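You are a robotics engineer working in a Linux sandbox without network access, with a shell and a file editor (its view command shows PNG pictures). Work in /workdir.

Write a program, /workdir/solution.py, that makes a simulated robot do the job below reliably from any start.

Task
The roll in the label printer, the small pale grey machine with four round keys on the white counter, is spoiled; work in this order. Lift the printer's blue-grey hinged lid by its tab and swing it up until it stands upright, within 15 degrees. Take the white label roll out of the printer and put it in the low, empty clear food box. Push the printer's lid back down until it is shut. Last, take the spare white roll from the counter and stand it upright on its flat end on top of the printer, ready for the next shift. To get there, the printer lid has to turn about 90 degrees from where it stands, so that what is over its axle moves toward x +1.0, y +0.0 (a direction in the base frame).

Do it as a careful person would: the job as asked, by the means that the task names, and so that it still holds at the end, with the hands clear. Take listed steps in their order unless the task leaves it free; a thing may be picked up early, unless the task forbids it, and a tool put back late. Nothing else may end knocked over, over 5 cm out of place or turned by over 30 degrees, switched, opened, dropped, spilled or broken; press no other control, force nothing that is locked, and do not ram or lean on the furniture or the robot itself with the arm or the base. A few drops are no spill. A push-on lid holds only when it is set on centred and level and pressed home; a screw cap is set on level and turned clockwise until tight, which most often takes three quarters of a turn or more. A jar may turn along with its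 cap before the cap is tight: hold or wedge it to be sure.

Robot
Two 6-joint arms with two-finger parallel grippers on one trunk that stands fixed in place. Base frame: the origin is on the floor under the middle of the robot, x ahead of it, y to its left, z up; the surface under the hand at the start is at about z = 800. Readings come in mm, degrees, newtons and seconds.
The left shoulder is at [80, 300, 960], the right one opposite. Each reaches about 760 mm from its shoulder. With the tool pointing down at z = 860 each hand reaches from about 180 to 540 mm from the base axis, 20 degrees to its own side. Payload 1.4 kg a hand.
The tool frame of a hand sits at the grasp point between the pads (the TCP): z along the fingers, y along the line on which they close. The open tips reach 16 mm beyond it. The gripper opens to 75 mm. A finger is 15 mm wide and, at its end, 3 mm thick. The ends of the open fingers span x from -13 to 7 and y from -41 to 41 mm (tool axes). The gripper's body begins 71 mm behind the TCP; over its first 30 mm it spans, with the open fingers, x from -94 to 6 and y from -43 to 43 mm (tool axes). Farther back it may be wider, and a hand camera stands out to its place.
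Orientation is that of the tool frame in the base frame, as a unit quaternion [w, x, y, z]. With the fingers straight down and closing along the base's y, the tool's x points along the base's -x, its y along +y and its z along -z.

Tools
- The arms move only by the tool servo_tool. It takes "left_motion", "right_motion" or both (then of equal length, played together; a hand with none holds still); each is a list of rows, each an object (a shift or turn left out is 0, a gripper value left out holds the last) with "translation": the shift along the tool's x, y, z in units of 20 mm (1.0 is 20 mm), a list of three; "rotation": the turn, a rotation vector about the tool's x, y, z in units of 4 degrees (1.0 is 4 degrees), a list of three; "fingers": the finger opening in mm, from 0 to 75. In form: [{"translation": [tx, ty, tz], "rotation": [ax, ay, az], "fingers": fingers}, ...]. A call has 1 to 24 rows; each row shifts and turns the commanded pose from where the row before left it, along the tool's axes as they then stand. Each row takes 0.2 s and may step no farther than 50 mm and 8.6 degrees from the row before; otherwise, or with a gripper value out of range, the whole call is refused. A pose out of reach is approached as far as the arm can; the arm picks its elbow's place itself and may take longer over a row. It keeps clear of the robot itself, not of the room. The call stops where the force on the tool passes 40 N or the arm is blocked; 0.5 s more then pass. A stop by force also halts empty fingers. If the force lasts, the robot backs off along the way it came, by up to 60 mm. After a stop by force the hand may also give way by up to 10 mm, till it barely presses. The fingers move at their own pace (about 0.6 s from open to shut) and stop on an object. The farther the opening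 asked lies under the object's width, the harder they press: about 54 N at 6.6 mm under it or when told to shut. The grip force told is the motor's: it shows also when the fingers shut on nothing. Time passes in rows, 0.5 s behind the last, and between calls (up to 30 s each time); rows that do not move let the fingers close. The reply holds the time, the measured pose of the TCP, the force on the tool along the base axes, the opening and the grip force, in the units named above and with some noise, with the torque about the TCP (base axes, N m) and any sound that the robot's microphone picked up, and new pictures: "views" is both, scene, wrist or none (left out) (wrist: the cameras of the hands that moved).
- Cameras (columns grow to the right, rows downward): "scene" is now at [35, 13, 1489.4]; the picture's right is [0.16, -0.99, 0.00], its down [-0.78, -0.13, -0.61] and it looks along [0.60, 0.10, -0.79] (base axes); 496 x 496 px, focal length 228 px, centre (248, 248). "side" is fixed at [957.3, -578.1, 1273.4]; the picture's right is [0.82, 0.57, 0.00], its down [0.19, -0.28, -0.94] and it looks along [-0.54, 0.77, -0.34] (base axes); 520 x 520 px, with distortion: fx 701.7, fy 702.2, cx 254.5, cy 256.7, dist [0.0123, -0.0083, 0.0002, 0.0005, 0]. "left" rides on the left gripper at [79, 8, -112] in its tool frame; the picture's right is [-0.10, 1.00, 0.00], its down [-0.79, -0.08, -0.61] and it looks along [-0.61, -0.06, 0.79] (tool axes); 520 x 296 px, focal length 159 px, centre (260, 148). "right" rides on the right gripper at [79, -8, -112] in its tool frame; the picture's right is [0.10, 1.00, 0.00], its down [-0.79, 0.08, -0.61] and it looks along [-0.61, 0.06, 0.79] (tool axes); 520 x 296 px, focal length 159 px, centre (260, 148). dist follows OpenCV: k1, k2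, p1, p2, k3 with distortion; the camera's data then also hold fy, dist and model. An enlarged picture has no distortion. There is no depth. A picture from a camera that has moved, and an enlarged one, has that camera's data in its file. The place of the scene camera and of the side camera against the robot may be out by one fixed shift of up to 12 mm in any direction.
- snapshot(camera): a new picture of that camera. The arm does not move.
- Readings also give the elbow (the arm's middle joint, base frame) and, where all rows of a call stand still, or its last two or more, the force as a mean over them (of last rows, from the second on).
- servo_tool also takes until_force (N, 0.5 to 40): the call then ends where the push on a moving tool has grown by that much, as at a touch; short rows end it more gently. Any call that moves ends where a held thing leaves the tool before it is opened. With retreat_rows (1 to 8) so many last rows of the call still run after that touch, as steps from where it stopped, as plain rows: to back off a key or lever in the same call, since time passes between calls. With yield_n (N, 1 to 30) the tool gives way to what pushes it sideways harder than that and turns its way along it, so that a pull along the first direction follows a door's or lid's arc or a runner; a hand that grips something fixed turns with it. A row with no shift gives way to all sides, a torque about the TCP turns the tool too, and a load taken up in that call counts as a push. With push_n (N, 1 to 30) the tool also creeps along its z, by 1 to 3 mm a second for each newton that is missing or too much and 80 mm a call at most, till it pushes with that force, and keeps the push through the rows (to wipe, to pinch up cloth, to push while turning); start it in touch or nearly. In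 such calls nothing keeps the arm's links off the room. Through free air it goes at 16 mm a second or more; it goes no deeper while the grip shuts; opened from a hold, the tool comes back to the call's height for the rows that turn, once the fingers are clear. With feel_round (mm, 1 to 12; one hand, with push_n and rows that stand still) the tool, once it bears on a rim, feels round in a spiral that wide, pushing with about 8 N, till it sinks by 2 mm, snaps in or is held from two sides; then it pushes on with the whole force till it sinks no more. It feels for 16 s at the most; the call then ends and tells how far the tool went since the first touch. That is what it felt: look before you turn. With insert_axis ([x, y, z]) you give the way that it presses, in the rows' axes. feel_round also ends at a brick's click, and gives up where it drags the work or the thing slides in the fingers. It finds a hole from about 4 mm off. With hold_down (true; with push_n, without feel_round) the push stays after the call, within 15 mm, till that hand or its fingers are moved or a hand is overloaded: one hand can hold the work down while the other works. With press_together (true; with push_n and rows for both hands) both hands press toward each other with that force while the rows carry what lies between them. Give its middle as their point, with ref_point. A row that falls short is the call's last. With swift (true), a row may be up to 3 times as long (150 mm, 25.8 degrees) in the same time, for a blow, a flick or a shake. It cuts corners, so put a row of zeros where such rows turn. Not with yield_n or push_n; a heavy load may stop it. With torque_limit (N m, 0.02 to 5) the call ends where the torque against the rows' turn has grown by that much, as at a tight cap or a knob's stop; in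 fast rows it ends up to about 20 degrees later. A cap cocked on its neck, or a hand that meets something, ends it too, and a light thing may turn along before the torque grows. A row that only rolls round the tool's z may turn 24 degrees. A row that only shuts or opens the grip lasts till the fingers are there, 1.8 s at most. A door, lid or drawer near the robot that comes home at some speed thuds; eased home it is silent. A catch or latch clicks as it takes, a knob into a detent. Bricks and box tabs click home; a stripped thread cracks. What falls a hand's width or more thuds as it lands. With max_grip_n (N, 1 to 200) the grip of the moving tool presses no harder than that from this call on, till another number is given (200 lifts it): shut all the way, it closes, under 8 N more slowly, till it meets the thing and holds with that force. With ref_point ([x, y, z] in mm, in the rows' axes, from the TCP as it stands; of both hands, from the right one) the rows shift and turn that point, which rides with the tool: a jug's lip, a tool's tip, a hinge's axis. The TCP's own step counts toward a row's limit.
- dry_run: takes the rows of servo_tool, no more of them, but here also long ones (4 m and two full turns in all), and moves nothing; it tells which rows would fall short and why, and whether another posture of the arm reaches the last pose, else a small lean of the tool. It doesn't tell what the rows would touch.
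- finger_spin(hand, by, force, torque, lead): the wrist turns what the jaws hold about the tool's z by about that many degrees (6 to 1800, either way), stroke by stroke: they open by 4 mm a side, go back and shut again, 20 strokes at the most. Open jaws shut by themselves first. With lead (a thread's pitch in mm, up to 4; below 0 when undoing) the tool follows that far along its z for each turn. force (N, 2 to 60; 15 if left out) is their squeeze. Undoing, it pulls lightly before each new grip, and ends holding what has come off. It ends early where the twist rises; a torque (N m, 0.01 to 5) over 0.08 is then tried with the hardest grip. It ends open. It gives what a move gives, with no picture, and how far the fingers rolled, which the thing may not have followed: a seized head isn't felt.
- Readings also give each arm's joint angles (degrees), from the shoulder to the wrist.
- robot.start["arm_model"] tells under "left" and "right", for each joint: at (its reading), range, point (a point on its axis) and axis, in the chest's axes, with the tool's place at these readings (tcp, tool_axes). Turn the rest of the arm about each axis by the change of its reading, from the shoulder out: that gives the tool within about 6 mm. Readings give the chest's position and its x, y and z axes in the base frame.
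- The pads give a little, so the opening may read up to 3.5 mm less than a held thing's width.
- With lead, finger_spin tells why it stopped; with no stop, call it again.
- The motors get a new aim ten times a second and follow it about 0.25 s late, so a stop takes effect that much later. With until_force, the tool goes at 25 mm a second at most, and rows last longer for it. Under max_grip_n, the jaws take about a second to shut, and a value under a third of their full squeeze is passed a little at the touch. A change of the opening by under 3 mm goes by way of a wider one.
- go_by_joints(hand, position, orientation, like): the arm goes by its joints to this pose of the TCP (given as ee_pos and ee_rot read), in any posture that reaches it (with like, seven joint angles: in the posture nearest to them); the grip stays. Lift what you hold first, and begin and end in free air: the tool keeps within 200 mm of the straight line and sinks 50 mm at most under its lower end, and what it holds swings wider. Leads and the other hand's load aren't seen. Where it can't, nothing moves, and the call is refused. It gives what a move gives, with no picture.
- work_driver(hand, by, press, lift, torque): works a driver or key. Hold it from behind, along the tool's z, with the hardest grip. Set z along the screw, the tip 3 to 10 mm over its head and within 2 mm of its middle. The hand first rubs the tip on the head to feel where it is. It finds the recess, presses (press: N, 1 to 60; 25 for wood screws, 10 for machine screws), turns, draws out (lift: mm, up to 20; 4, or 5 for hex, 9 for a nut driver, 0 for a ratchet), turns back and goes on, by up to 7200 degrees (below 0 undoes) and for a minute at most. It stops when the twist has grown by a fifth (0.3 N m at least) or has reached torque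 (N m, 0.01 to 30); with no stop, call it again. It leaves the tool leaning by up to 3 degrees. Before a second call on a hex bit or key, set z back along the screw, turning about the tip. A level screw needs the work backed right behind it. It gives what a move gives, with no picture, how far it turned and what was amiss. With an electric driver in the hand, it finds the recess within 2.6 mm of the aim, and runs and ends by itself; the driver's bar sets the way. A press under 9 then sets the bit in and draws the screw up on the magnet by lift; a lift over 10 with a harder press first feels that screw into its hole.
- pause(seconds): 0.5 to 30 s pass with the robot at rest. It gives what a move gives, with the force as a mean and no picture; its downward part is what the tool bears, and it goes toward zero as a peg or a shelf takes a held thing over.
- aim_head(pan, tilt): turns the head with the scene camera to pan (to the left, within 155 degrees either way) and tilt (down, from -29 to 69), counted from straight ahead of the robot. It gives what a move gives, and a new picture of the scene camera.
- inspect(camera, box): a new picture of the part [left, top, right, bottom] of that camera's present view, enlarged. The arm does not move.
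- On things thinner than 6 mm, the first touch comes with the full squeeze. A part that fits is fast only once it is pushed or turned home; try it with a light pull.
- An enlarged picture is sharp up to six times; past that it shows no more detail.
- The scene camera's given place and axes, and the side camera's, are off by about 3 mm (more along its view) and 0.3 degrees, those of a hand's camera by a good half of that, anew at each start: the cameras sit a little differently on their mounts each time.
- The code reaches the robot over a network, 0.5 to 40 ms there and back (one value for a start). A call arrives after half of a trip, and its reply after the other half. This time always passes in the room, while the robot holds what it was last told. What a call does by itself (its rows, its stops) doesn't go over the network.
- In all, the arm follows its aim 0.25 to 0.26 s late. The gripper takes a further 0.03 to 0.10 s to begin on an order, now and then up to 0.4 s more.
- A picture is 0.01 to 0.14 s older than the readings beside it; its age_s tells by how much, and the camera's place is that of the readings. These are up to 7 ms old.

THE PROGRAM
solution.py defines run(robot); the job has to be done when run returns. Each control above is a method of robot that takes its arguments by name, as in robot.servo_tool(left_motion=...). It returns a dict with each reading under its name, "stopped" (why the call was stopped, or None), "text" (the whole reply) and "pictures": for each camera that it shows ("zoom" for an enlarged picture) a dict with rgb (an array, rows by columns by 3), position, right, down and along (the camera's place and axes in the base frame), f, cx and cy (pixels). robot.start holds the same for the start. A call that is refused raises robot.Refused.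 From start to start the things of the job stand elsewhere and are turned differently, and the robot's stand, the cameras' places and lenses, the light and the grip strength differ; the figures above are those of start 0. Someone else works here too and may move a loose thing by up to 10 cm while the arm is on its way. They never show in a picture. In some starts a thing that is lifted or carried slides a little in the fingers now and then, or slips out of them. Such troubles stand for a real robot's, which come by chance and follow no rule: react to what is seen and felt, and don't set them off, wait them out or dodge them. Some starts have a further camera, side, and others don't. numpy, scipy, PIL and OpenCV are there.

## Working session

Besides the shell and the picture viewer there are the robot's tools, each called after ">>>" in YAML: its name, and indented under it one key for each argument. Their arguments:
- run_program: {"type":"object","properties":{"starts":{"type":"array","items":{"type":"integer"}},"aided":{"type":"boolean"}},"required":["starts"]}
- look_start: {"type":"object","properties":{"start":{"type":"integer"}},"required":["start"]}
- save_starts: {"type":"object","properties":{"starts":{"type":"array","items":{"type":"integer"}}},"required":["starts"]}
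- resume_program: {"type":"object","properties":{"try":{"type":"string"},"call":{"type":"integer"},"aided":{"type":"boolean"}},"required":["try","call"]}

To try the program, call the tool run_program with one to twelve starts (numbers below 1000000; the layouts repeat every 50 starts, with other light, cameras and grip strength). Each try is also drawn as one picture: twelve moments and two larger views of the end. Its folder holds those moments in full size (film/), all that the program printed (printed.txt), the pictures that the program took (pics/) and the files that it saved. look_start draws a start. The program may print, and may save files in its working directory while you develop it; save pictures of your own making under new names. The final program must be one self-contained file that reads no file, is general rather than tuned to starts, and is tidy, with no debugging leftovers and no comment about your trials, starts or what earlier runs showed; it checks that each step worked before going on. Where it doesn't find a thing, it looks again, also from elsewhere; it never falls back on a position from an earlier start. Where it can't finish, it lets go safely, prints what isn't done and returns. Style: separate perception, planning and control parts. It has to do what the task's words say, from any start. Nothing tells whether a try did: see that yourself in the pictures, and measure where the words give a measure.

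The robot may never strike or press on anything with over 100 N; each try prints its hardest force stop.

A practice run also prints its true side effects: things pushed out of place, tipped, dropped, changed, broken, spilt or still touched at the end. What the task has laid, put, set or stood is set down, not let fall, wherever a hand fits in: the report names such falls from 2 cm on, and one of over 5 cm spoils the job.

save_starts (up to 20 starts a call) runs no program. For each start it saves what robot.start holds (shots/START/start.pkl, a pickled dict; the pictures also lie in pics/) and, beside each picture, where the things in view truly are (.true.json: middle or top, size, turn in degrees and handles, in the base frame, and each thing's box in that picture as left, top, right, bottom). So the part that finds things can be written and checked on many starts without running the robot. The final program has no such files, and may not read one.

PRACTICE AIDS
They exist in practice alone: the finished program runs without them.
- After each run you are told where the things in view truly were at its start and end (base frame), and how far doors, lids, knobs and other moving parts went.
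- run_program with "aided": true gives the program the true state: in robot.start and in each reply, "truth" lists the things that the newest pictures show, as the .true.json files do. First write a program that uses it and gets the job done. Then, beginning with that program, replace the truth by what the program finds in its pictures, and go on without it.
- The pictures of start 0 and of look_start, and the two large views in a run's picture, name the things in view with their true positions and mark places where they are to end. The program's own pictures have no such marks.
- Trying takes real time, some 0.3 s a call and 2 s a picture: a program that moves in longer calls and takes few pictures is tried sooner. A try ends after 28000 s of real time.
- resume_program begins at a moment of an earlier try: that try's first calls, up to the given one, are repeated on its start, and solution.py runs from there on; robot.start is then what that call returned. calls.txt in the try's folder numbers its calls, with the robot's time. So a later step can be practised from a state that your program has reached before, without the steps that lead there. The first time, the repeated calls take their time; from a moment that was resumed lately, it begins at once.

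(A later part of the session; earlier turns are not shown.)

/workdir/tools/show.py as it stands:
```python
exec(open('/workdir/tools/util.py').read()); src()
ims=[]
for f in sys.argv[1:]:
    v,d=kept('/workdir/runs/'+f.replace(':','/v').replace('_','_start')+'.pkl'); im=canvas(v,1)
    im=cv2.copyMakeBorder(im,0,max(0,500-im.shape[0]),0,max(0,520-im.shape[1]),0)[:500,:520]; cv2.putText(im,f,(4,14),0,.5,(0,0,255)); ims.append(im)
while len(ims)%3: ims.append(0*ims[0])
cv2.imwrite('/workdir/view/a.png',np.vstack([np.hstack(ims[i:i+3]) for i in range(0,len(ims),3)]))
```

>>> run_program:
  starts: [202,205,211,214,228,238,240,245]
  aided: true

```text
start 202: the program ran to its end; ended at 403 s after 137 calls; force stops 0; side effects: none; picture: runs/022_start202/film.png
truly, at the start (base frame, mm): printer lid middle [549.0, -13.0, 889.0], turned to -0.0 degrees (shut 0.0, open 105.0); sample box middle [417.0, 168.0, 830.0], turned -3.0 degrees; label roll middle [378.0, -240.0, 829.0], turned -57.0 degrees; label printer middle [490.0, -38.0, 842.0], turned -67.0 degrees; print key middle [457.0, -113.0, 887.0], slid to -0.0 (shut 0.0, open 2.0); ink pad middle [600.0, -380.0, 808.0], turned -90.0 degrees; rubber stamp middle [600.0, -240.0, 839.0], turned -90.0 degrees; sweets price key middle [442.0, -78.0, 887.0], slid to -0.0 (shut 0.0, open 2.0); rusk price key middle [427.0, -44.0, 887.0], slid to -0.0 (shut 0.0, open 2.0); biscuit price key middle [413.0, -10.0, 887.0], slid to -0.0 (shut 0.0, open 2.0); empty roll core middle [675.0, -195.0, 808.0], turned -150.0 degrees; shop scale tare button middle [696.0, 210.0, 864.0], slid to -0.0 (shut 0.0, open 2.0); old price card middle [697.0, -390.0, 800.0], turned -90.0 degrees; left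 counter drawer middle [520.0, 110.0, 645.0], slid to 0.0 (shut 0.0, open 380.0); scan key middle [515.0, 610.0, 829.0], slid to -0.0 (shut 0.0, open 2.0); price checker middle [530.0, 610.0, 814.0], turned -90.0 degrees
truly, at the end (base frame, mm): printer lid middle [603.0, 11.0, 947.0], turned to 89.6 degrees (shut 0.0, open 105.0); label roll middle [553.0, -11.0, 857.0], turned 179.0 degrees; sample box middle [417.0, 168.0, 830.0], turned -3.0 degrees; label roll middle [378.0, -240.0, 829.0], turned -57.0 degrees; label printer middle [490.0, -38.0, 842.0], turned -67.0 degrees; scan key middle [515.0, 610.0, 829.0], slid to -0.0 (shut 0.0, open 2.0); price checker middle [530.0, 610.0, 814.0], turned -90.0 degrees; ink pad middle [600.0, -380.0, 808.0], turned -90.0 degrees; print key middle [457.0, -113.0, 887.0], slid to -0.0 (shut 0.0, open 2.0); sweets price key middle [442.0, -78.0, 887.0], slid to -0.0 (shut 0.0, open 2.0)
truly, parts that move: printer lid turns from 0 (shut) to 105 (open) degrees: -0 at the start, -0 to 89.6 on the way, 89.6 at the end; print key slides from 0 (shut) to 2 (open) mm: -0 at the start, -0 to -0 on the way, -0 at the end; sweets price key slides from 0 (shut) to 2 (open) mm: -0 at the start, -0 to -0 on the way, -0 at the end; rusk price key slides from 0 (shut) to 2 (open) mm: -0 at the start, -0 to -0 on the way, -0 at the end; biscuit price key slides from 0 (shut) to 2 (open) mm: -0 at the start, -0 to -0 on the way, -0 at the end; shop scale tare button slides from 0 (shut) to 2 (open) mm: -0 at the start, -0 to -0 on the way, -0 at the end; left counter drawer slides from 0 (shut) to 380 (open) mm: 0 at the start, 0 to 0 on the way, 0 at the end; scan key slides from 0 (shut) to 2 (open) mm: -0 at the start, -0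 to -0 on the way, -0 at the end
Looking again: the left arm was stopped: the held thing left the tool (practice).
Looking again: the right arm has no room or reach for its next move.
Looking again: the right arm has no room or reach for its next move.
Looking again: the right arm has no room or reach for its next move.
Looking again: the right arm has no room or reach for its next move.
Looking again: the right arm has no room or reach for its next move.
Stopped: several tries have failed. Not done: putting the old roll in the box; shutting the lid; leaving the printer in its place; standing the spare roll on the printer.

start 205: the program ran to its end; ended at 355 s after 116 calls; force stops 0; side effects: none; picture: runs/022_start205/film.png
truly, at the start (base frame, mm): printer lid middle [564.0, 13.0, 889.0], turned to -0.0 degrees (shut 0.0, open 105.0); sample box middle [477.0, 318.0, 830.0], turned -56.0 degrees; label roll middle [470.0, -345.0, 829.0], turned -87.0 degrees; label printer middle [503.0, -7.0, 842.0], turned -72.0 degrees; print key middle [464.0, -79.0, 887.0], slid to -0.0 (shut 0.0, open 2.0); ink pad middle [650.0, -380.0, 808.0], turned -90.0 degrees; sweets price key middle [453.0, -43.0, 887.0], slid to -0.0 (shut 0.0, open 2.0); rubber stamp middle [650.0, -240.0, 839.0], turned -90.0 degrees; biscuit price key middle [429.0, 28.0, 887.0], slid to -0.0 (shut 0.0, open 2.0); rusk price key middle [441.0, -8.0, 887.0], slid to -0.0 (shut 0.0, open 2.0); left counter drawer middle [570.0, 110.0, 645.0], slid to 0.0 (shut 0.0, open 380.0); empty roll core middle [725.0, -195.0, 808.0], turned -150.0 degrees; scan key middle [565.0, 610.0, 829.0], slid to -0.0 (shut 0.0, open 2.0); shop scale tare button middle [746.0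, 210.0, 864.0], slid to -0.0 (shut 0.0, open 2.0); price checker middle [580.0, 610.0, 814.0], turned -90.0 degrees; old price card middle [747.0, -390.0, 800.0], turned -90.0 degrees
truly, at the end (base frame, mm): printer lid middle [622.0, 32.0, 947.0], turned to 90.9 degrees (shut 0.0, open 105.0); label roll middle [570.0, 15.0, 857.0], turned 166.0 degrees; sample box middle [477.0, 318.0, 830.0], turned -56.0 degrees; label roll middle [470.0, -345.0, 829.0], turned -87.0 degrees; label printer middle [503.0, -7.0, 842.0], turned -72.0 degrees; scan key middle [565.0, 610.0, 829.0], slid to -0.0 (shut 0.0, open 2.0); price checker middle [580.0, 610.0, 814.0], turned -90.0 degrees; ink pad middle [650.0, -380.0, 808.0], turned -90.0 degrees; print key middle [464.0, -79.0, 887.0], slid to -0.0 (shut 0.0, open 2.0)
truly, parts that move: printer lid turns from 0 (shut) to 105 (open) degrees: -0 at the start, -0 to 90.9 on the way, 90.9 at the end; print key slides from 0 (shut) to 2 (open) mm: -0 at the start, -0 to -0 on the way, -0 at the end; sweets price key slides from 0 (shut) to 2 (open) mm: -0 at the start, -0 to -0 on the way, -0 at the end; biscuit price key slides from 0 (shut) to 2 (open) mm: -0 at the start, -0 to -0 on the way, -0 at the end; rusk price key slides from 0 (shut) to 2 (open) mm: -0 at the start, -0 to -0 on the way, -0 at the end; left counter drawer slides from 0 (shut) to 380 (open) mm: 0 at the start, 0 to 0 on the way, 0 at the end; scan key slides from 0 (shut) to 2 (open) mm: -0 at the start, -0 to -0 on the way, -0 at the end; shop scale tare button slides from 0 (shut) to 2 (open) mm: -0 at the start, -0 to -0 on the way, -0 at the end
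Looking again: the left arm was stopped: the held thing left the tool (practice).
Looking again: the right arm has no room or reach for its next move.
Looking again: the right arm has no room or reach for its next move.
Looking again: the right arm has no room or reach for its next move.
Looking again: the right arm has no room or reach for its next move.
Looking again: the right arm has no room or reach for its next move.
Stopped: several tries have failed. Not done: putting the old roll in the box; shutting the lid; leaving the printer in its place; standing the spare roll on the printer.

start 211: the program ran to its end; ended at 528 s after 265 calls; force stops 0; side effects: none; picture: runs/022_start211/film.png
truly, at the start (base frame, mm): printer lid middle [592.0, 20.0, 889.0], turned to -0.0 degrees (shut 0.0, open 105.0); sample box middle [511.0, 334.0, 830.0], turned -122.0 degrees; label roll middle [508.0, -148.0, 829.0], turned 91.0 degrees; label printer middle [527.0, 20.0, 842.0], turned -90.0 degrees; biscuit price key middle [468.0, 76.0, 887.0], slid to -0.0 (shut 0.0, open 2.0); ink pad middle [650.0, -330.0, 808.0], turned -90.0 degrees; rusk price key middle [468.0, 39.0, 887.0], slid to -0.0 (shut 0.0, open 2.0); print key middle [468.0, -36.0, 887.0], slid to -0.0 (shut 0.0, open 2.0); rubber stamp middle [650.0, -190.0, 839.0], turned -90.0 degrees; sweets price key middle [468.0, 1.0, 887.0], slid to -0.0 (shut 0.0, open 2.0); left counter drawer middle [570.0, 160.0, 645.0], slid to 0.0 (shut 0.0, open 380.0); shop scale tare button middle [746.0, 260.0, 864.0], slid to -0.0 (shut 0.0, open 2.0); old price card middle [747.0, -340.0, 800.0], turned -90.0 degrees; right counter drawer middle [570.0, -520.0, 645.0], slid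 to 0.0 (shut 0.0, open 380.0); empty roll core middle [725.0, -145.0, 808.0], turned -150.0 degrees; scan key middle [565.0, 660.0, 829.0], slid to -0.0 (shut 0.0, open 2.0)
truly, at the end (base frame, mm): printer lid middle [592.0, 20.0, 889.0], turned to -0.0 degrees (shut 0.0, open 105.0); label roll middle [511.0, 340.0, 831.0], turned 140.0 degrees; sample box middle [511.0, 334.0, 830.0], turned -122.0 degrees; label roll middle [591.0, 20.0, 919.0], turned 66.0 degrees; label printer middle [528.0, 20.0, 842.0], turned -90.0 degrees; scan key middle [565.0, 660.0, 829.0], slid to -0.0 (shut 0.0, open 2.0); price checker middle [580.0, 660.0, 814.0], turned -90.0 degrees
truly, parts that move: printer lid turns from 0 (shut) to 105 (open) degrees: -0 at the start, -0 to 88.9 on the way, -0 at the end; biscuit price key slides from 0 (shut) to 2 (open) mm: -0 at the start, -0 to -0 on the way, -0 at the end; rusk price key slides from 0 (shut) to 2 (open) mm: -0 at the start, -0 to -0 on the way, -0 at the end; print key slides from 0 (shut) to 2 (open) mm: -0 at the start, -0 to -0 on the way, -0 at the end; sweets price key slides from 0 (shut) to 2 (open) mm: -0 at the start, -0 to -0 on the way, -0 at the end; left counter drawer slides from 0 (shut) to 380 (open) mm: 0 at the start, 0 to 0 on the way, 0 at the end; shop scale tare button slides from 0 (shut) to 2 (open) mm: -0 at the start, -0 to -0 on the way, -0 at the end; right counter drawer slides from 0 (shut) to 380 (open) mm: 0 at the start, 0 to 0 on the way, 0 at the end
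Looking again: the left arm was stopped: the held thing left the tool (practice).
Looking again: the right arm was stopped: the held thing left the tool (practice).
Done.

start 214: the program ran to its end; ended at 498 s after 263 calls; force stops 0; side effects: none; picture: runs/022_start214/film.png
truly, at the start (base frame, mm): printer lid middle [596.0, 3.0, 889.0], turned to -0.0 degrees (shut 0.0, open 105.0); sample box middle [587.0, 273.0, 830.0], turned -99.0 degrees; label roll middle [491.0, -274.0, 829.0], turned -149.0 degrees; label printer middle [532.0, 2.0, 842.0], turned -89.0 degrees; ink pad middle [650.0, -280.0, 808.0], turned -90.0 degrees; biscuit price key middle [471.0, 57.0, 887.0], slid to -0.0 (shut 0.0, open 2.0); print key middle [473.0, -55.0, 887.0], slid to -0.0 (shut 0.0, open 2.0); rusk price key middle [472.0, 20.0, 887.0], slid to -0.0 (shut 0.0, open 2.0); sweets price key middle [472.0, -18.0, 887.0], slid to -0.0 (shut 0.0, open 2.0); rubber stamp middle [650.0, -140.0, 839.0], turned -90.0 degrees; left counter drawer middle [570.0, 210.0, 645.0], slid to 0.0 (shut 0.0, open 380.0); right counter drawer middle [570.0, -470.0, 645.0], slid to 0.0 (shut 0.0, open 380.0); shop scale tare button middle [746.0, 310.0, 864.0], slid to -0.0 (shut 0.0, open 2.0); old price card middle [747.0, -290.0, 800.0], turned -90.0 degrees; microfibre cloth middle [571.0, -631.0, 803.0], its own corners [[405.0, -461.0, 803.0], [403.0, -785.0, 804.0], [726.0, -793.0, 803.0], [728.0, -470.0, 805.0]], 100% lying open; empty roll core middle [725.0, -95.0, 808.0], turned 61.0 degrees
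truly, at the end (base frame, mm): printer lid middle [596.0, 3.0, 889.0], turned to -0.0 degrees (shut 0.0, open 105.0); label roll middle [592.0, 273.0, 831.0], turned 0.0 degrees; sample box middle [587.0, 273.0, 830.0], turned -99.0 degrees; label roll middle [597.0, 6.0, 919.0], turned -123.0 degrees; label printer middle [532.0, 2.0, 842.0], turned -89.0 degrees; microfibre cloth middle [571.0, -631.0, 803.0], its own corners [[405.0, -461.0, 803.0], [403.0, -785.0, 804.0], [726.0, -793.0, 803.0], [728.0, -470.0, 805.0]], 100% lying open
truly, parts that move: printer lid turns from 0 (shut) to 105 (open) degrees: -0 at the start, -0 to 91.9 on the way, -0 at the end; biscuit price key slides from 0 (shut) to 2 (open) mm: -0 at the start, -0 to -0 on the way, -0 at the end; print key slides from 0 (shut) to 2 (open) mm: -0 at the start, -0 to -0 on the way, -0 at the end; rusk price key slides from 0 (shut) to 2 (open) mm: -0 at the start, -0 to -0 on the way, -0 at the end; sweets price key slides from 0 (shut) to 2 (open) mm: -0 at the start, -0 to -0 on the way, -0 at the end; left counter drawer slides from 0 (shut) to 380 (open) mm: 0 at the start, 0 to 0 on the way, 0 at the end; right counter drawer slides from 0 (shut) to 380 (open) mm: 0 at the start, 0 to 0 on the way, 0 at the end; shop scale tare button slides from 0 (shut) to 2 (open) mm: -0 at the start, -0 to -0 on the way, -0 at the end
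Looking again: the left arm was stopped: the held thing left the tool (practice).
Looking again: the left hand closed to 60 mm instead of 58 mm.
Looking again: the right arm was stopped: the held thing left the tool (practice).
Done.

start 228: the program ran to its end; ended at 421 s after 217 calls; force stops 0; side effects: none; picture: runs/022_start228/film.png
truly, at the start (base frame, mm): printer lid middle [591.0, 153.0, 889.0], turned to -0.0 degrees (shut 0.0, open 105.0); sample box middle [531.0, 363.0, 830.0], turned -172.0 degrees; label roll middle [421.0, -319.0, 829.0], turned 15.0 degrees; label printer middle [532.0, 127.0, 842.0], turned -67.0 degrees; biscuit price key middle [455.0, 155.0, 887.0], slid to -0.0 (shut 0.0, open 2.0); rusk price key middle [469.0, 121.0, 887.0], slid to -0.0 (shut 0.0, open 2.0); sweets price key middle [484.0, 86.0, 887.0], slid to -0.0 (shut 0.0, open 2.0); ink pad middle [650.0, -330.0, 808.0], turned -90.0 degrees; print key middle [499.0, 52.0, 887.0], slid to -0.0 (shut 0.0, open 2.0); rubber stamp middle [650.0, -190.0, 839.0], turned -90.0 degrees; left counter drawer middle [570.0, 160.0, 645.0], slid to 0.0 (shut 0.0, open 380.0); shop scale tare button middle [746.0, 260.0, 864.0], slid to -0.0 (shut 0.0, open 2.0); old price card middle [747.0, -340.0, 800.0], turned -90.0 degrees; right counter drawer middle [570.0, -520.0, 645.0], slid to 0.0 (shut 0.0, open 380.0); empty roll core middle [725.0, -145.0, 808.0], turned -150.0 degrees; scan key middle [565.0, 660.0, 829.0], slid to -0.0 (shut 0.0, open 2.0)
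truly, at the end (base frame, mm): printer lid middle [591.0, 153.0, 889.0], turned to -0.0 degrees (shut 0.0, open 105.0); label roll middle [524.0, 362.0, 831.0], turned -98.0 degrees; sample box middle [531.0, 362.0, 830.0], turned -172.0 degrees; label roll middle [598.0, 120.0, 919.0], turned 129.0 degrees; label printer middle [532.0, 127.0, 842.0], turned -67.0 degrees; biscuit price key middle [455.0, 155.0, 887.0], slid to -0.0 (shut 0.0, open 2.0); rusk price key middle [469.0, 121.0, 887.0], slid to -0.0 (shut 0.0, open 2.0); scan key middle [565.0, 660.0, 829.0], slid to -0.0 (shut 0.0, open 2.0); price checker middle [580.0, 660.0, 814.0], turned -90.0 degrees; microfibre cloth middle [571.0, -681.0, 803.0], its own corners [[405.0, -511.0, 803.0], [403.0, -835.0, 804.0], [726.0, -843.0, 803.0], [728.0, -520.0, 805.0]], 100% lying open; ink pad middle [650.0, -330.0, 808.0], turned -90.0 degrees
truly, parts that move: printer lid turns from 0 (shut) to 105 (open) degrees: -0 at the start, -0 to 86.9 on the way, -0 at the end; biscuit price key slides from 0 (shut) to 2 (open) mm: -0 at the start, -0 to -0 on the way, -0 at the end; rusk price key slides from 0 (shut) to 2 (open) mm: -0 at the start, -0 to -0 on the way, -0 at the end; sweets price key slides from 0 (shut) to 2 (open) mm: -0 at the start, -0 to -0 on the way, -0 at the end; print key slides from 0 (shut) to 2 (open) mm: -0 at the start, -0 to -0 on the way, -0 at the end; left counter drawer slides from 0 (shut) to 380 (open) mm: 0 at the start, 0 to 0 on the way, 0 at the end; shop scale tare button slides from 0 (shut) to 2 (open) mm: -0 at the start, -0 to -0 on the way, -0 at the end; right counter drawer slides from 0 (shut) to 380 (open) mm: 0 at the start, 0 to 0 on the way, 0 at the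 end
Looking again: the left arm was stopped: the held thing left the tool (practice).
Looking again: the right arm was stopped: the held thing left the tool (practice).
Done.

start 238: the program ran to its end; ended at 320 s after 94 calls; force stops 0; side effects: none; picture: runs/022_start238/film.png
truly, at the start (base frame, mm): printer lid middle [535.0, 12.0, 889.0], turned to -0.0 degrees (shut 0.0, open 105.0); sample box middle [483.0, 263.0, 830.0], turned 49.0 degrees; label roll middle [412.0, -341.0, 829.0], turned 108.0 degrees; label printer middle [473.0, 32.0, 842.0], turned -107.0 degrees; biscuit price key middle [433.0, 103.0, 887.0], slid to -0.0 (shut 0.0, open 2.0); ink pad middle [600.0, -330.0, 808.0], turned -90.0 degrees; rusk price key middle [422.0, 68.0, 887.0], slid to -0.0 (shut 0.0, open 2.0); rubber stamp middle [600.0, -190.0, 839.0], turned -90.0 degrees; sweets price key middle [411.0, 32.0, 887.0], slid to -0.0 (shut 0.0, open 2.0); print key middle [399.0, -4.0, 887.0], slid to -0.0 (shut 0.0, open 2.0); shop scale tare button middle [696.0, 260.0, 864.0], slid to -0.0 (shut 0.0, open 2.0); left counter drawer middle [520.0, 160.0, 645.0], slid to 0.0 (shut 0.0, open 380.0); old price card middle [697.0, -340.0, 800.0], turned -90.0 degrees; empty roll core middle [674.0, -145.0, 808.0], turned 26.0 degrees; right counter drawer middle [520.0, -520.0, 645.0], slid to 0.0 (shut 0.0, open 380.0); label printer cord middle [670.0, -95.0, 812.0]
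truly, at the end (base frame, mm): printer lid middle [588.0, -4.0, 947.0], turned to 86.0 degrees (shut 0.0, open 105.0); label roll middle [536.0, 9.0, 857.0], turned 140.0 degrees; sample box middle [483.0, 263.0, 830.0], turned 49.0 degrees; label roll middle [412.0, -341.0, 829.0], turned 108.0 degrees; label printer middle [473.0, 32.0, 842.0], turned -108.0 degrees; scan key middle [515.0, 660.0, 829.0], slid to -0.0 (shut 0.0, open 2.0); price checker middle [530.0, 660.0, 814.0], turned -90.0 degrees; biscuit price key middle [433.0, 103.0, 887.0], slid to -0.0 (shut 0.0, open 2.0); ink pad middle [600.0, -330.0, 808.0], turned -90.0 degrees; microfibre cloth middle [521.0, -681.0, 803.0], its own corners [[355.0, -511.0, 803.0], [353.0, -835.0, 804.0], [676.0, -843.0, 803.0], [678.0, -520.0, 805.0]], 100% lying open; rusk price key middle [422.0, 68.0, 887.0], slid to -0.0 (shut 0.0, open 2.0)
truly, parts that move: printer lid turns from 0 (shut) to 105 (open) degrees: -0 at the start, -0 to 86.1 on the way, 86 at the end; biscuit price key slides from 0 (shut) to 2 (open) mm: -0 at the start, -0 to -0 on the way, -0 at the end; rusk price key slides from 0 (shut) to 2 (open) mm: -0 at the start, -0 to -0 on the way, -0 at the end; sweets price key slides from 0 (shut) to 2 (open) mm: -0 at the start, -0 to -0 on the way, -0 at the end; print key slides from 0 (shut) to 2 (open) mm: -0 at the start, -0 to -0 on the way, -0 at the end; shop scale tare button slides from 0 (shut) to 2 (open) mm: -0 at the start, -0 to -0 on the way, -0 at the end; left counter drawer slides from 0 (shut) to 380 (open) mm: 0 at the start, 0 to 0 on the way, 0 at the end; right counter drawer slides from 0 (shut) to 380 (open) mm: 0 at the start, 0 to 0 on the way, 0 at the end
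Looking again: the left arm was stopped: the held thing left the tool (practice).
Looking again: the left arm has no room or reach for its next move.
Looking again: the left arm has no room or reach for its next move.
Looking again: the left arm has no room or reach for its next move.
Looking again: the left arm has no room or reach for its next move.
Looking again: the left arm has no room or reach for its next move.
Stopped: several tries have failed. Not done: putting the old roll in the box; shutting the lid; leaving the printer in its place; standing the spare roll on the printer.

start 240: the program ran to its end; ended at 363 s after 116 calls; force stops 0; side effects: none; picture: runs/022_start240/film.png
truly, at the start (base frame, mm): printer lid middle [542.0, -30.0, 889.0], turned to -0.0 degrees (shut 0.0, open 105.0); sample box middle [405.0, 177.0, 830.0], turned -122.0 degrees; label roll middle [519.0, -178.0, 829.0], turned 122.0 degrees; label printer middle [477.0, -30.0, 842.0], turned -90.0 degrees; ink pad middle [600.0, -380.0, 808.0], turned -90.0 degrees; print key middle [418.0, -86.0, 887.0], slid to -0.0 (shut 0.0, open 2.0); rubber stamp middle [600.0, -240.0, 839.0], turned -90.0 degrees; sweets price key middle [418.0, -49.0, 887.0], slid to -0.0 (shut 0.0, open 2.0); biscuit price key middle [418.0, 26.0, 887.0], slid to -0.0 (shut 0.0, open 2.0); rusk price key middle [418.0, -11.0, 887.0], slid to -0.0 (shut 0.0, open 2.0); empty roll core middle [675.0, -195.0, 808.0], turned -150.0 degrees; shop scale tare button middle [696.0, 210.0, 864.0], slid to -0.0 (shut 0.0, open 2.0); old price card middle [697.0, -390.0, 800.0], turned -90.0 degrees; left counter drawer middle [520.0, 110.0, 645.0], slid to 0.0 (shut 0.0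, open 380.0); scan key middle [515.0, 610.0, 829.0], slid to -0.0 (shut 0.0, open 2.0); label printer cord middle [694.0, -149.0, 812.0]
truly, at the end (base frame, mm): printer lid middle [600.0, -30.0, 947.0], turned to 88.2 degrees (shut 0.0, open 105.0); label roll middle [548.0, -29.0, 857.0], turned 170.0 degrees; sample box middle [405.0, 177.0, 830.0], turned -122.0 degrees; label roll middle [519.0, -178.0, 829.0], turned 122.0 degrees; label printer middle [478.0, -30.0, 842.0], turned -90.0 degrees; scan key middle [515.0, 610.0, 829.0], slid to -0.0 (shut 0.0, open 2.0); price checker middle [530.0, 610.0, 814.0], turned -90.0 degrees; ink pad middle [600.0, -380.0, 808.0], turned -90.0 degrees; print key middle [418.0, -86.0, 887.0], slid to -0.0 (shut 0.0, open 2.0); microfibre cloth middle [521.0, -731.0, 803.0], its own corners [[355.0, -561.0, 803.0], [353.0, -885.0, 804.0], [676.0, -893.0, 803.0], [678.0, -570.0, 805.0]], 100% lying open
truly, parts that move: printer lid turns from 0 (shut) to 105 (open) degrees: -0 at the start, -0 to 88.7 on the way, 88.2 at the end; print key slides from 0 (shut) to 2 (open) mm: -0 at the start, -0 to -0 on the way, -0 at the end; sweets price key slides from 0 (shut) to 2 (open) mm: -0 at the start, -0 to -0 on the way, -0 at the end; biscuit price key slides from 0 (shut) to 2 (open) mm: -0 at the start, -0 to -0 on the way, -0 at the end; rusk price key slides from 0 (shut) to 2 (open) mm: -0 at the start, -0 to -0 on the way, -0 at the end; shop scale tare button slides from 0 (shut) to 2 (open) mm: -0 at the start, -0 to -0 on the way, -0 at the end; left counter drawer slides from 0 (shut) to 380 (open) mm: 0 at the start, 0 to 0 on the way, 0 at the end; scan key slides from 0 (shut) to 2 (open) mm: -0 at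 the start, -0 to -0 on the way, -0 at the end
Looking again: the left arm was stopped: the held thing left the tool (practice).
Looking again: the right hand closed to 0 mm instead of 58 mm.
Looking again: the right arm has no room or reach for its next move.
Looking again: the right arm has no room or reach for its next move.
Looking again: the right arm has no room or reach for its next move.
Looking again: the right arm has no room or reach for its next move.
Stopped: several tries have failed. Not done: putting the old roll in the box; shutting the lid; leaving the printer in its place; standing the spare roll on the printer.

start 245: the program ran to its end; ended at 378 s after 149 calls; force stops 0; side effects: none; picture: runs/022_start245/film.png
truly, at the start (base frame, mm): printer lid middle [602.0, 37.0, 889.0], turned to -0.0 degrees (shut 0.0, open 105.0); sample box middle [538.0, 286.0, 830.0], turned -6.0 degrees; label roll middle [483.0, -282.0, 829.0], turned 171.0 degrees; label printer middle [540.0, 53.0, 842.0], turned -104.0 degrees; biscuit price key middle [496.0, 122.0, 887.0], slid to -0.0 (shut 0.0, open 2.0); rusk price key middle [487.0, 86.0, 887.0], slid to -0.0 (shut 0.0, open 2.0); sweets price key middle [478.0, 50.0, 887.0], slid to -0.0 (shut 0.0, open 2.0); print key middle [468.0, 13.0, 887.0], slid to -0.0 (shut 0.0, open 2.0); ink pad middle [700.0, -330.0, 808.0], turned -90.0 degrees; rubber stamp middle [700.0, -190.0, 839.0], turned -90.0 degrees; left counter drawer middle [620.0, 160.0, 645.0], slid to 0.0 (shut 0.0, open 380.0); right counter drawer middle [620.0, -520.0, 645.0], slid to 0.0 (shut 0.0, open 380.0); shop scale tare button middle [796.0, 260.0, 864.0], slid to -0.0 (shut 0.0, open 2.0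); old price card middle [797.0, -340.0, 800.0], turned -90.0 degrees; empty roll core middle [775.0, -145.0, 808.0], turned -150.0 degrees; scan key middle [615.0, 660.0, 829.0], slid to -0.0 (shut 0.0, open 2.0)
truly, at the end (base frame, mm): printer lid middle [661.0, 22.0, 947.0], turned to 90.3 degrees (shut 0.0, open 105.0); label roll middle [602.0, 36.0, 857.0], turned -167.0 degrees; sample box middle [538.0, 286.0, 830.0], turned -6.0 degrees; label roll middle [483.0, -282.0, 829.0], turned 171.0 degrees; label printer middle [540.0, 53.0, 842.0], turned -104.0 degrees; biscuit price key middle [496.0, 122.0, 887.0], slid to -0.0 (shut 0.0, open 2.0)
truly, parts that move: printer lid turns from 0 (shut) to 105 (open) degrees: -0 at the start, -0 to 90.3 on the way, 90.3 at the end; biscuit price key slides from 0 (shut) to 2 (open) mm: -0 at the start, -0 to -0 on the way, -0 at the end; rusk price key slides from 0 (shut) to 2 (open) mm: -0 at the start, -0 to -0 on the way, -0 at the end; sweets price key slides from 0 (shut) to 2 (open) mm: -0 at the start, -0 to -0 on the way, -0 at the end; print key slides from 0 (shut) to 2 (open) mm: -0 at the start, -0 to -0 on the way, -0 at the end; left counter drawer slides from 0 (shut) to 380 (open) mm: 0 at the start, 0 to 0 on the way, 0 at the end; right counter drawer slides from 0 (shut) to 380 (open) mm: 0 at the start, 0 to 0 on the way, 0 at the end; shop scale tare button slides from 0 (shut) to 2 (open) mm: -0 at the start, -0 to -0 on the way, -0 at the end
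Looking again: the left arm was stopped: the held thing left the tool (practice).
Looking again: the left arm has no room or reach for its next move.
Looking again: the left hand closed to 0 mm instead of 58 mm.
Looking again: the left hand closed to 0 mm instead of 58 mm.
Looking again: the left arm has no room or reach for its next move.
Looking again: the left arm has no room or reach for its next move.
Stopped: several tries have failed. Not done: putting the old roll in the box; shutting the lid; leaving the printer in its place; standing the spare roll on the printer.
```

```bash
cd /workdir; for s in 202 205 238 240 245 214 211 228; do echo "== $s"; grep -A40 'DROPPING old' runs/022_start$s/log.txt | grep -E 'DROPP|TRUE label roll|find_roll_in_bay|plan_pick|fit_panel' | head -9 | cut -c1-175 | sed 's/  */ /g'; done
```

```text
== 202
 93 DROPPING old from [533.5 -13.3 912.7]
 94 TRUE label roll [([553, -11, 857], 179, 131)]
100 fit_panel P[454.7 -57.2 885. ]/23.3 -> fit(P[454.8 -57.2 884.9]/23.3 1.00) 
102 find_roll_in_bay P[454.8 -57.2 885. ]/23.3 -> m([570.7 -14.1 841. ] ax[-0.3, 0.7, 0.65] h23 0.92) m([556.1 -14. 858.3] ax[0.3, -0.71, -0.64] h23 0.92) m([543.5 -13.4 8
102 plan_pick right P[570.7 -14.1 841. ]/23.0 -> plan(right strain 4.54 cost 45.44 [ 28.3 -8. -12. -12. 0.8 16. 1.2 -20.8 6.1 3.7 -0.7 3.2 0.2]) hold([-
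102 plan_pick right P[570.7 -14.1 841. ]/23.0 -> plan(right strain 2.87 cost 23.89 [121.9 16. -0.6 -32.3 0.7 10.6 2.2 -90. 0.4 -9.3 1. ]) hold([10.6 0. -8.
102 plan_pick left P[570.7 -14.1 841. ]/23.0 -> plan(left strain 5.28 cost 66.81 [ 29. 1.7 -12. 11.5 0.9 1.6 0.7 -32.7 7.6 -27.3 -0.8 33.2 0.3]) hold([ 1.
102 plan_pick left P[570.7 -14.1 841. ]/23.0 -> plan(left strain 2.43 cost 41.36 [159.5 -15. 0.6 64.4 0.5 7.8 -4.7 -33.7 -0.6 74.8 0.7]) hold([-8.2 0. 14. ]
103 plan_pick right P[570.7 -14.1 841. ]/23.0 -> plan(right strain 4.53 cost 44.04 [ 29. -8. -12. -12. 0.8 14.8 0.2 3.6 -4.8 53.7 -0.9 -12.3 1.3]) hold([-
== 205
 87 DROPPING old from [537.1 19.3 919.5]
 88 TRUE label roll [([570, 15, 857], 166, 133)]
 94 fit_panel P[454.9 -21.8 885. ]/18.1 -> fit(P[455. -21.8 885. ]/18.1 1.00) 
 96 find_roll_in_bay P[455. -21.8 885. ]/18.1 -> m([575.1 13.7 842.1] ax[0.24, -0.7, -0.67] h19 0.94) m([561.4 12.7 857.1] ax[-0.21, 0.71, 0.67] h17 0.93) m([551. 13.7
 96 plan_pick left P[575.1 13.7 842.1]/18.9 -> plan(left strain 5.06 cost 61.24 [ 29. 1.1 -9. 11.9 -0.9 7.7 1.4 37. -8. 90. -0.6 -14.2 0. ]) hold([ 1.
 96 plan_pick left P[575.1 13.7 842.1]/18.9 -> plan(left strain 1.92 cost 32.13 [ 38.2 15.9 0.7 -58.2 0.9 -40. 6.5 -54.1 0.1 44.4 0.8]) hold([ 6.8 0. 12.5]
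 96 plan_pick right P[575.1 13.7 842.1]/18.9 -> plan(right strain 4.04 cost 46.27 [ 29. -6.7 -12. -12. -0.1 14.7 1.1 -7.5 2.4 37.6 0.8 -21.5 0.2]) hold([-
 96 plan_pick right P[575.1 13.7 842.1]/18.9 -> plan(right strain 2.22 cost 31.31 [117.8 16. 0.3 -32.1 0.4 -21.8 -8.3 20.8 0.7 -23.7 1.4]) hold([11.2 0. -7.
 97 plan_pick left P[575.1 13.7 842.1]/18.9 -> plan(left strain 5.03 cost 55.35 [ 29. 1. -10.7 12. -0.1 10.4 1.3 7.3 -2.2 56.3 0.2 0.2 0.7]) hold([ 1.
== 238
 66 DROPPING old from [526.6 80.8 945. ]
 67 TRUE label roll [([536, 9, 857], 140, 138)]
 72 fit_panel P[430.3 45. 885. ]/-17.5 -> fit(P[430.2 45. 885.1]/-17.5 1.00) 
 74 find_roll_in_bay P[430.2 45. 885. ]/-17.5 -> m([536.7 10.6 851. ] ax[0.18, 0.66, -0.73] h-16 0.95) m([518.7 10. 873.7] ax[0.16, 0.65, -0.74] h-16 0.91) m([541.1 -
 74 plan_pick left P[536.7 10.6 851. ]/-16.0 -> plan(left strain 1.56 cost 8.11 [ 29. 8. 12. -12. 0.5 19.6 0.5 -20. -1.7 0.7 1. 12. 0.8]) hold([ 8.
 74 plan_pick left P[536.7 10.6 851. ]/-16.0 -> plan(left strain 1.57 cost 14.37 [ 91.2 16. 0.9 43.8 1.1 -31.9 -4.3 2.8 -0.6 -37.4 0.9]) hold([13. 0. -0.3
 74 plan_pick right P[536.7 10.6 851. ]/-16.0 -> plan(right strain 4.48 cost 53.38 [ 19.5 2.2 9.5 -12. 0.4 17.7 0.1 -0.4 1.6 75.2 0.3 -11.3 0.3]) hold([
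 74 plan_pick right P[536.7 10.6 851. ]/-16.0 -> plan(right strain 2.36 cost 24.05 [150.3 -13.6 -0.8 -51.6 1.5 -20.2 -3.5 -19. -0.4 16.4 0.5]) hold([-9.7 0. 11
 75 plan_pick left P[536.7 10.6 851. ]/-16.0 -> plan(left strain 1.54 cost 8.25 [ 29. 8. 12. -12. 0.2 21.2 1.5 -2.3 -7.5 44.7 0.9 27.3 1.4]) hold([ 8.
== 240
 71 DROPPING old from [526.4 -12.6 914.1]
 72 TRUE label roll [([546, -31, 857], 167, 131)]
 78 fit_panel P[436.4 -29.9 885. ]/-0.2 -> fit(P[436.3 -30. 885. ]/-0.3 0.99) 
 80 find_roll_in_bay P[436.3 -30. 885. ]/-0.3 -> m([535.7 -30.5 869.6] ax[-0.01, -0.75, -0.66] h1 0.98) m([559.5 -31.6 841.3] ax[-0.01, -0.75, -0.66] h-1 0.97) m([550.2 -3
 80 plan_pick left P[535.7 -30.5 869.6]/0.8 -> plan(left strain 1.06 cost 4.35 [ 25.8 8. -12. 12. -0.7 16.3 0.6 5.4 -4.8 3.2 0.3 11.4 0.1]) hold([ 8. 
 80 plan_pick left P[535.7 -30.5 869.6]/0.8 -> plan(left strain 1.59 cost 17.53 [ 40.2 16. 0.2 -40.7 0.7 22.3 1. 31.7 -0.3 -47.8 1. ]) hold([ 7.3 0. 12.2])
 80 plan_pick right P[535.7 -30.5 869.6]/0.8 -> plan(right strain 1.25 cost 5.06 [23.2 7. -7.1 1.4 -0.4 10.3 1.1 3.1 -2.3 89.7 0.1 -1.1 0.4]) hold([ 7. 0. 23.2])
 80 plan_pick right P[535.7 -30.5 869.6]/0.8 -> plan(right strain 1.60 cost 14.84 [ 77.6 13.3 0.7 -33. 0.5 12.4 -2.4 -86.3 0. -15.7 1.2]) hold([9.9 0. 2.8]) 
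 81 plan_pick right P[535.7 -30.5 869.6]/0.8 -> plan(right strain 0.58 cost 0.93 [25.3 5.3 -5.9 0.8 -0.6 13.1 0.9 -1. -1.7 42.6 0.2 27.6 0.7]) hold([ 5.3 0. 25.3])
== 245
 86 DROPPING old from [569.9 108.3 945.9]
 87 TRUE label roll [([603, 35, 857], -161, 136)]
 92 fit_panel P[488.1 57.7 885. ]/-14.5 -> fit(P[488.1 57.7 885. ]/-14.5 1.00) 
 94 find_roll_in_bay P[488.1 57.7 885. ]/-14.5 -> m([596.6 29.6 851.3] ax[0.17, 0.68, -0.71] h-14 0.95) m([612.1 29.8 836.1] ax[-0.21, -0.67, 0.71] h-16 0.94) m([577.5 
 94 plan_pick left P[596.6 29.6 851.3]/-14.1 -> plan(left strain 1.33 cost 6.00 [ 29. 8. 12. -9.2 0.3 17. 0.6 8.3 6.8 0. -0.9 -23.6 0.3]) hold([ 8.
 94 plan_pick left P[596.6 29.6 851.3]/-14.1 -> plan(left strain 2.61 cost 27.15 [80. 15.3 0.5 27.5 1.3 26.6 8.8 60.4 0.1 -6.3 0.6]) hold([12. 0. 2.7]) 
 94 plan_pick right P[596.6 29.6 851.3]/-14.1 -> plan(right strain 4.87 cost 69.52 [ 21.7 6.5 8.4 -12. 0.9 5.2 1.2 21.2 6.3 -46.7 0.3 -21.4 0.7]) hold([
 94 plan_pick right P[596.6 29.6 851.3]/-14.1 -> plan(right strain 3.69 cost 51.54 [ 14. 14.5 0.8 -119.9 1.3 18.3 3. 37.7 -1. -109.3 0. ]) hold([ 
 95 plan_pick left P[596.6 29.6 851.3]/-14.1 -> plan(left strain 1.13 cost 4.71 [ 29. 8. 12. -12. 0.5 13.5 1.2 5. -2. 31.5 0.6 22.1 1.1]) hold([ 8.
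== 214
 93 DROPPING old from [599.6 133.5 966.1]
 94 TRUE label roll [([601, 128, 827], -6, 90)]
 99 fit_panel P[486.8 2.5 885. ]/0.8 -> fit(P[486.8 2.5 885. ]/0.8 1.00) 
101 find_roll_in_bay P[486.8 2.5 885. ]/0.8 -> m([583.2 7. 865.4] ax[-0.02, 1.0, 0.03] h1 0.32) m([601.8 8.5 846.6] ax[-0.03, 1.0, 0.08] h2 0.27) m([574.5 -52.7 872.
102 find_roll_in_bay P[486.8 2.5 885. ]/0.8 -> m([583.6 7.1 864.9] ax[-0.05, 1.0, 0.04] h3 0.33) m([602.7 8.7 846.2] ax[-0.03, 1.0, 0.08] h2 0.28) m([592. -50.6 845.
107 plan_pick left P[596.4 131.4 824.4]/-147.7 -> plan(left strain 0.36 cost 0.82 [ 25.6 -0.3 -10.8 -0.1 0.2 16.4 0.4 -18.4 1.5 -3.4 0.8 13. 0.2]) hold([-0
120 TRUE label roll [([602, 131, 827], -6, 90)]
122 TRUE label roll [([605, 134, 827], -6, 90)]
125 fit_panel P[486.8 2.5 885. ]/0.8 -> fit(P[486.8 2.4 885. ]/0.8 1.00) 
== 211
 93 DROPPING old from [576.7 19. 881.1]
 94 TRUE label roll [([597, 21, 839], -179, 90)]
101 fit_panel P[485.1 16.7 885. ]/-0.1 -> fit(P[485. 16.7 885. ]/-0.1 1.00) 
106 find_roll_in_bay P[485. 16.7 885. ]/-0.1 -> m([595.5 16.6 839. ] ax[0.0, 1.0, 0.0] h-0 1.00) 
106 plan_pick left P[595.5 16.6 839. ]/-0.1 -> plan(left strain 0.16 cost 0.46 [ 28.1 3.4 -2.3 2.2 0.4 3.9 0.5 -15.1 1.3 1.5 0.7 3.2 0.2]) hold([ 3.4
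109 fit_panel P[485. 16.7 885. ]/-0.1 -> fit(P[485.1 16.5 885. ]/-0.0 0.97) 
109 plan_pick left P[595.6 16.5 839. ]/-0.0 -> plan(left strain 0.11 cost 0.55 [ 26.9 4.9 -3. 0.5 0.4 6. 1.1 -13.7 -1.6 -0.2 0.2 0.8 0.5]) hold([ 4.9
111 fit_panel P[485. 16.7 885. ]/-0.1 -> fit(P[485.1 16.7 885. ]/-0.1 0.94) 
119 TRUE label roll [([596, 18, 839], -179, 90)]
== 228
 69 DROPPING old from [581.6 156.6 887.5]
 70 TRUE label roll [([595, 157, 839], -157, 90)]
 76 fit_panel P[487.3 112.8 885. ]/23.5 -> fit(P[487.2 112.8 885. ]/23.5 1.00) 
 78 find_roll_in_bay P[487.2 112.8 885. ]/23.5 -> m([588.5 156.9 839. ] ax[-0.4, 0.92, 0.0] h23 1.00) 
 78 plan_pick left P[588.5 156.9 839. ]/23.5 -> plan(left strain 0.07 cost 0.47 [ 26.4 2.1 -3.4 -3.3 0.5 4.8 0.7 -17.8 -0.7 7.7 -0.5 -2.2 0.6]) hold([ 2.1
 81 fit_panel P[487.2 112.8 885. ]/23.5 -> fit(P[487.2 111.9 884.8]/23.4 1.00) 
 81 plan_pick left P[588.6 156.1 838.9]/23.4 -> plan(left strain 0.14 cost 0.39 [ 27.3 4.3 4.1 -0.3 0.6 3.5 0.1 1.9 -0.2 11.1 0.2 -16.2 0. ]) hold([ 4.3
 83 fit_panel P[487.2 112.8 885. ]/23.5 -> fit(P[487.2 112.8 885.1]/23.5 0.95) 
 93 TRUE label roll [([597, 152, 839], -157, 90)]
```

```bash
cd /workdir; python3 tools/show.py 022_202:102 022_238:74 022_240:80 022_245:94 022_211:106 022_214:101; ls runs/022_start240/v*.pkl | xargs -n1 basename | tr '\n' ' '; grep -E 'TRUE label roll|closed to|\. (enter|grip)' runs/022_start240/log.txt | tail -8 | cut -c1-150
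```

```text
v006.pkl v007.pkl v008.pkl v009.pkl v010.pkl v014.pkl v017.pkl v020.pkl v025.pkl v028.pkl v031.pkl v033.pkl v037.pkl v039.pkl v053.pkl v054.pkl v058.pkl v060.pkl v078.pkl v079.pkl v080.pkl v081.pkl v084.pkl v086.pkl v098.pkl v099.pkl v100.pkl v101.pkl v102.pkl v103.pkl v104.pkl v105.pkl v106.pkl v107.pkl v108.pkl v109.pkl v110.pkl v111.pkl v112.pkl v113.pkl v114.pkl v115.pkl v116.pkl  69      . grip l at [535.4 -27.5 864.6] miss [1.5 2.  2.9] trim [ 0.   1.7 -9.4] F [-1.  1.  3.] w 58.1
 70          TRUE label roll [([525, -29, 896], 136, 93)]
 71           TRUE label roll [([520, -19, 910], 148, 92)]
 72           TRUE label roll [([546, -31, 857], 167, 131)]
 92      . enter r at [529.1 -40.6 886.1] miss [ 0.  -0.  -0.3] trim [-1.9  0.4 -8.6] F [-2. -2.  3.] w 74.9
 93          TRUE label roll [([548, -29, 857], 170, 135)]
 93      . grip r at [532.5 -32.  900.8] miss [ 3.4  8.6 14.4] trim [-1.9  0.4 -8.6] F [-0. -1.  4.] w 0.0
 93    TROUBLE in carry_roll the right hand closed to 0 mm instead of 58 mmTraceback (most recent call last):
  File "/workdir/tools/show.py", line 4, in <module>
    v,d=kept('/workdir/runs/'+f.replace(':','/v').replace('_','_start')+'.pkl'); im=canvas(v,1)
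        ~~~~^^^^^^^^^^^^^^^^^^^^^^^^^^^^^^^^^^^^^^^^^^^^^^^^^^^^^^^^^^^^^^^^^^^
  File "<string>", line 39, in kept
FileNotFoundError: [Errno 2] No such file or directory: '/workdir/runs/022_start238/v74.pkl'
```

View /workdir/view/a.png

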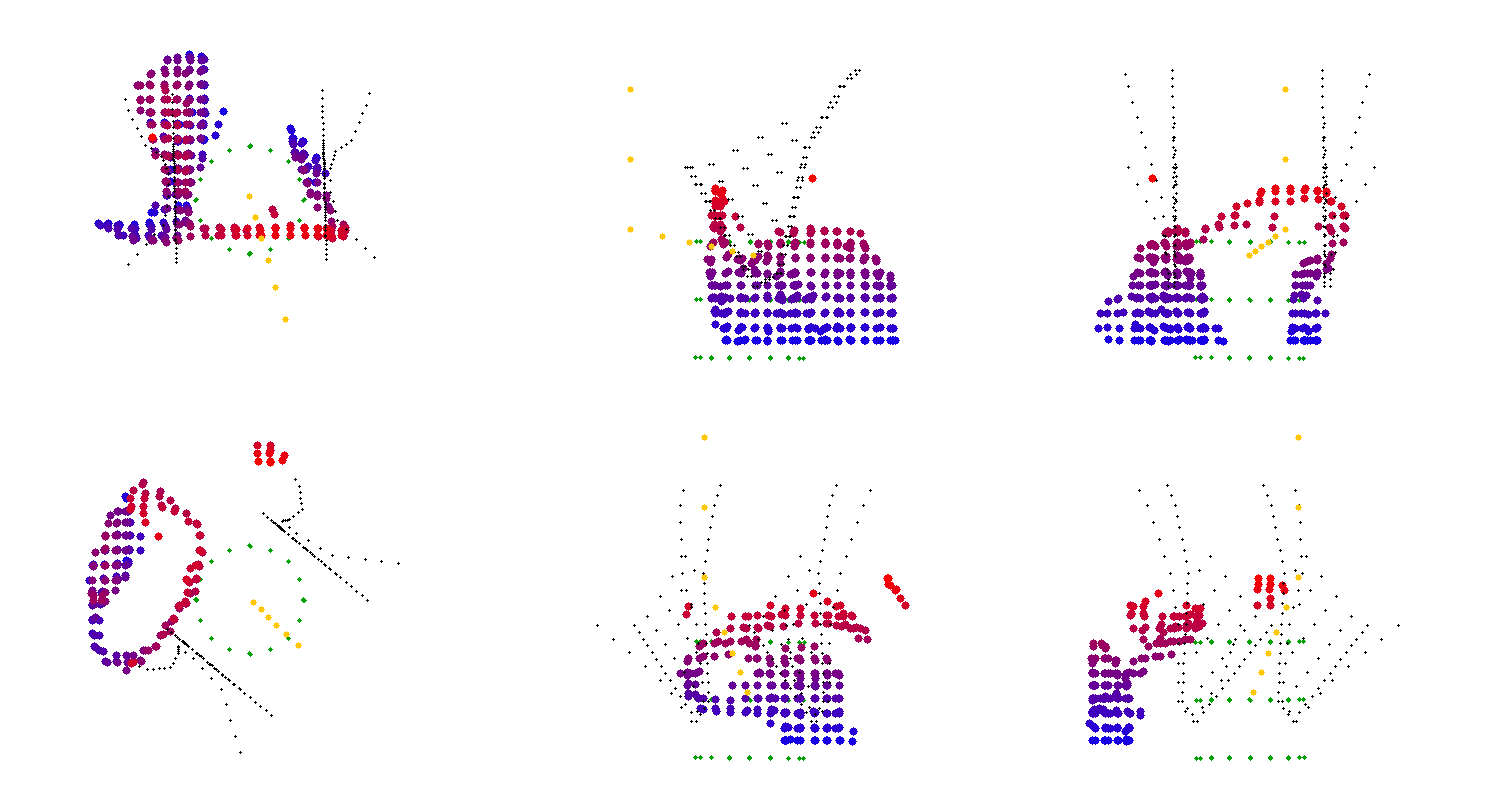

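```bash
cd /workdir; python3 tools/show.py 022_202:102 022_238:074 022_211:106 022_240:084 022_245:094 022_214:101
```

```text
(no output)
```

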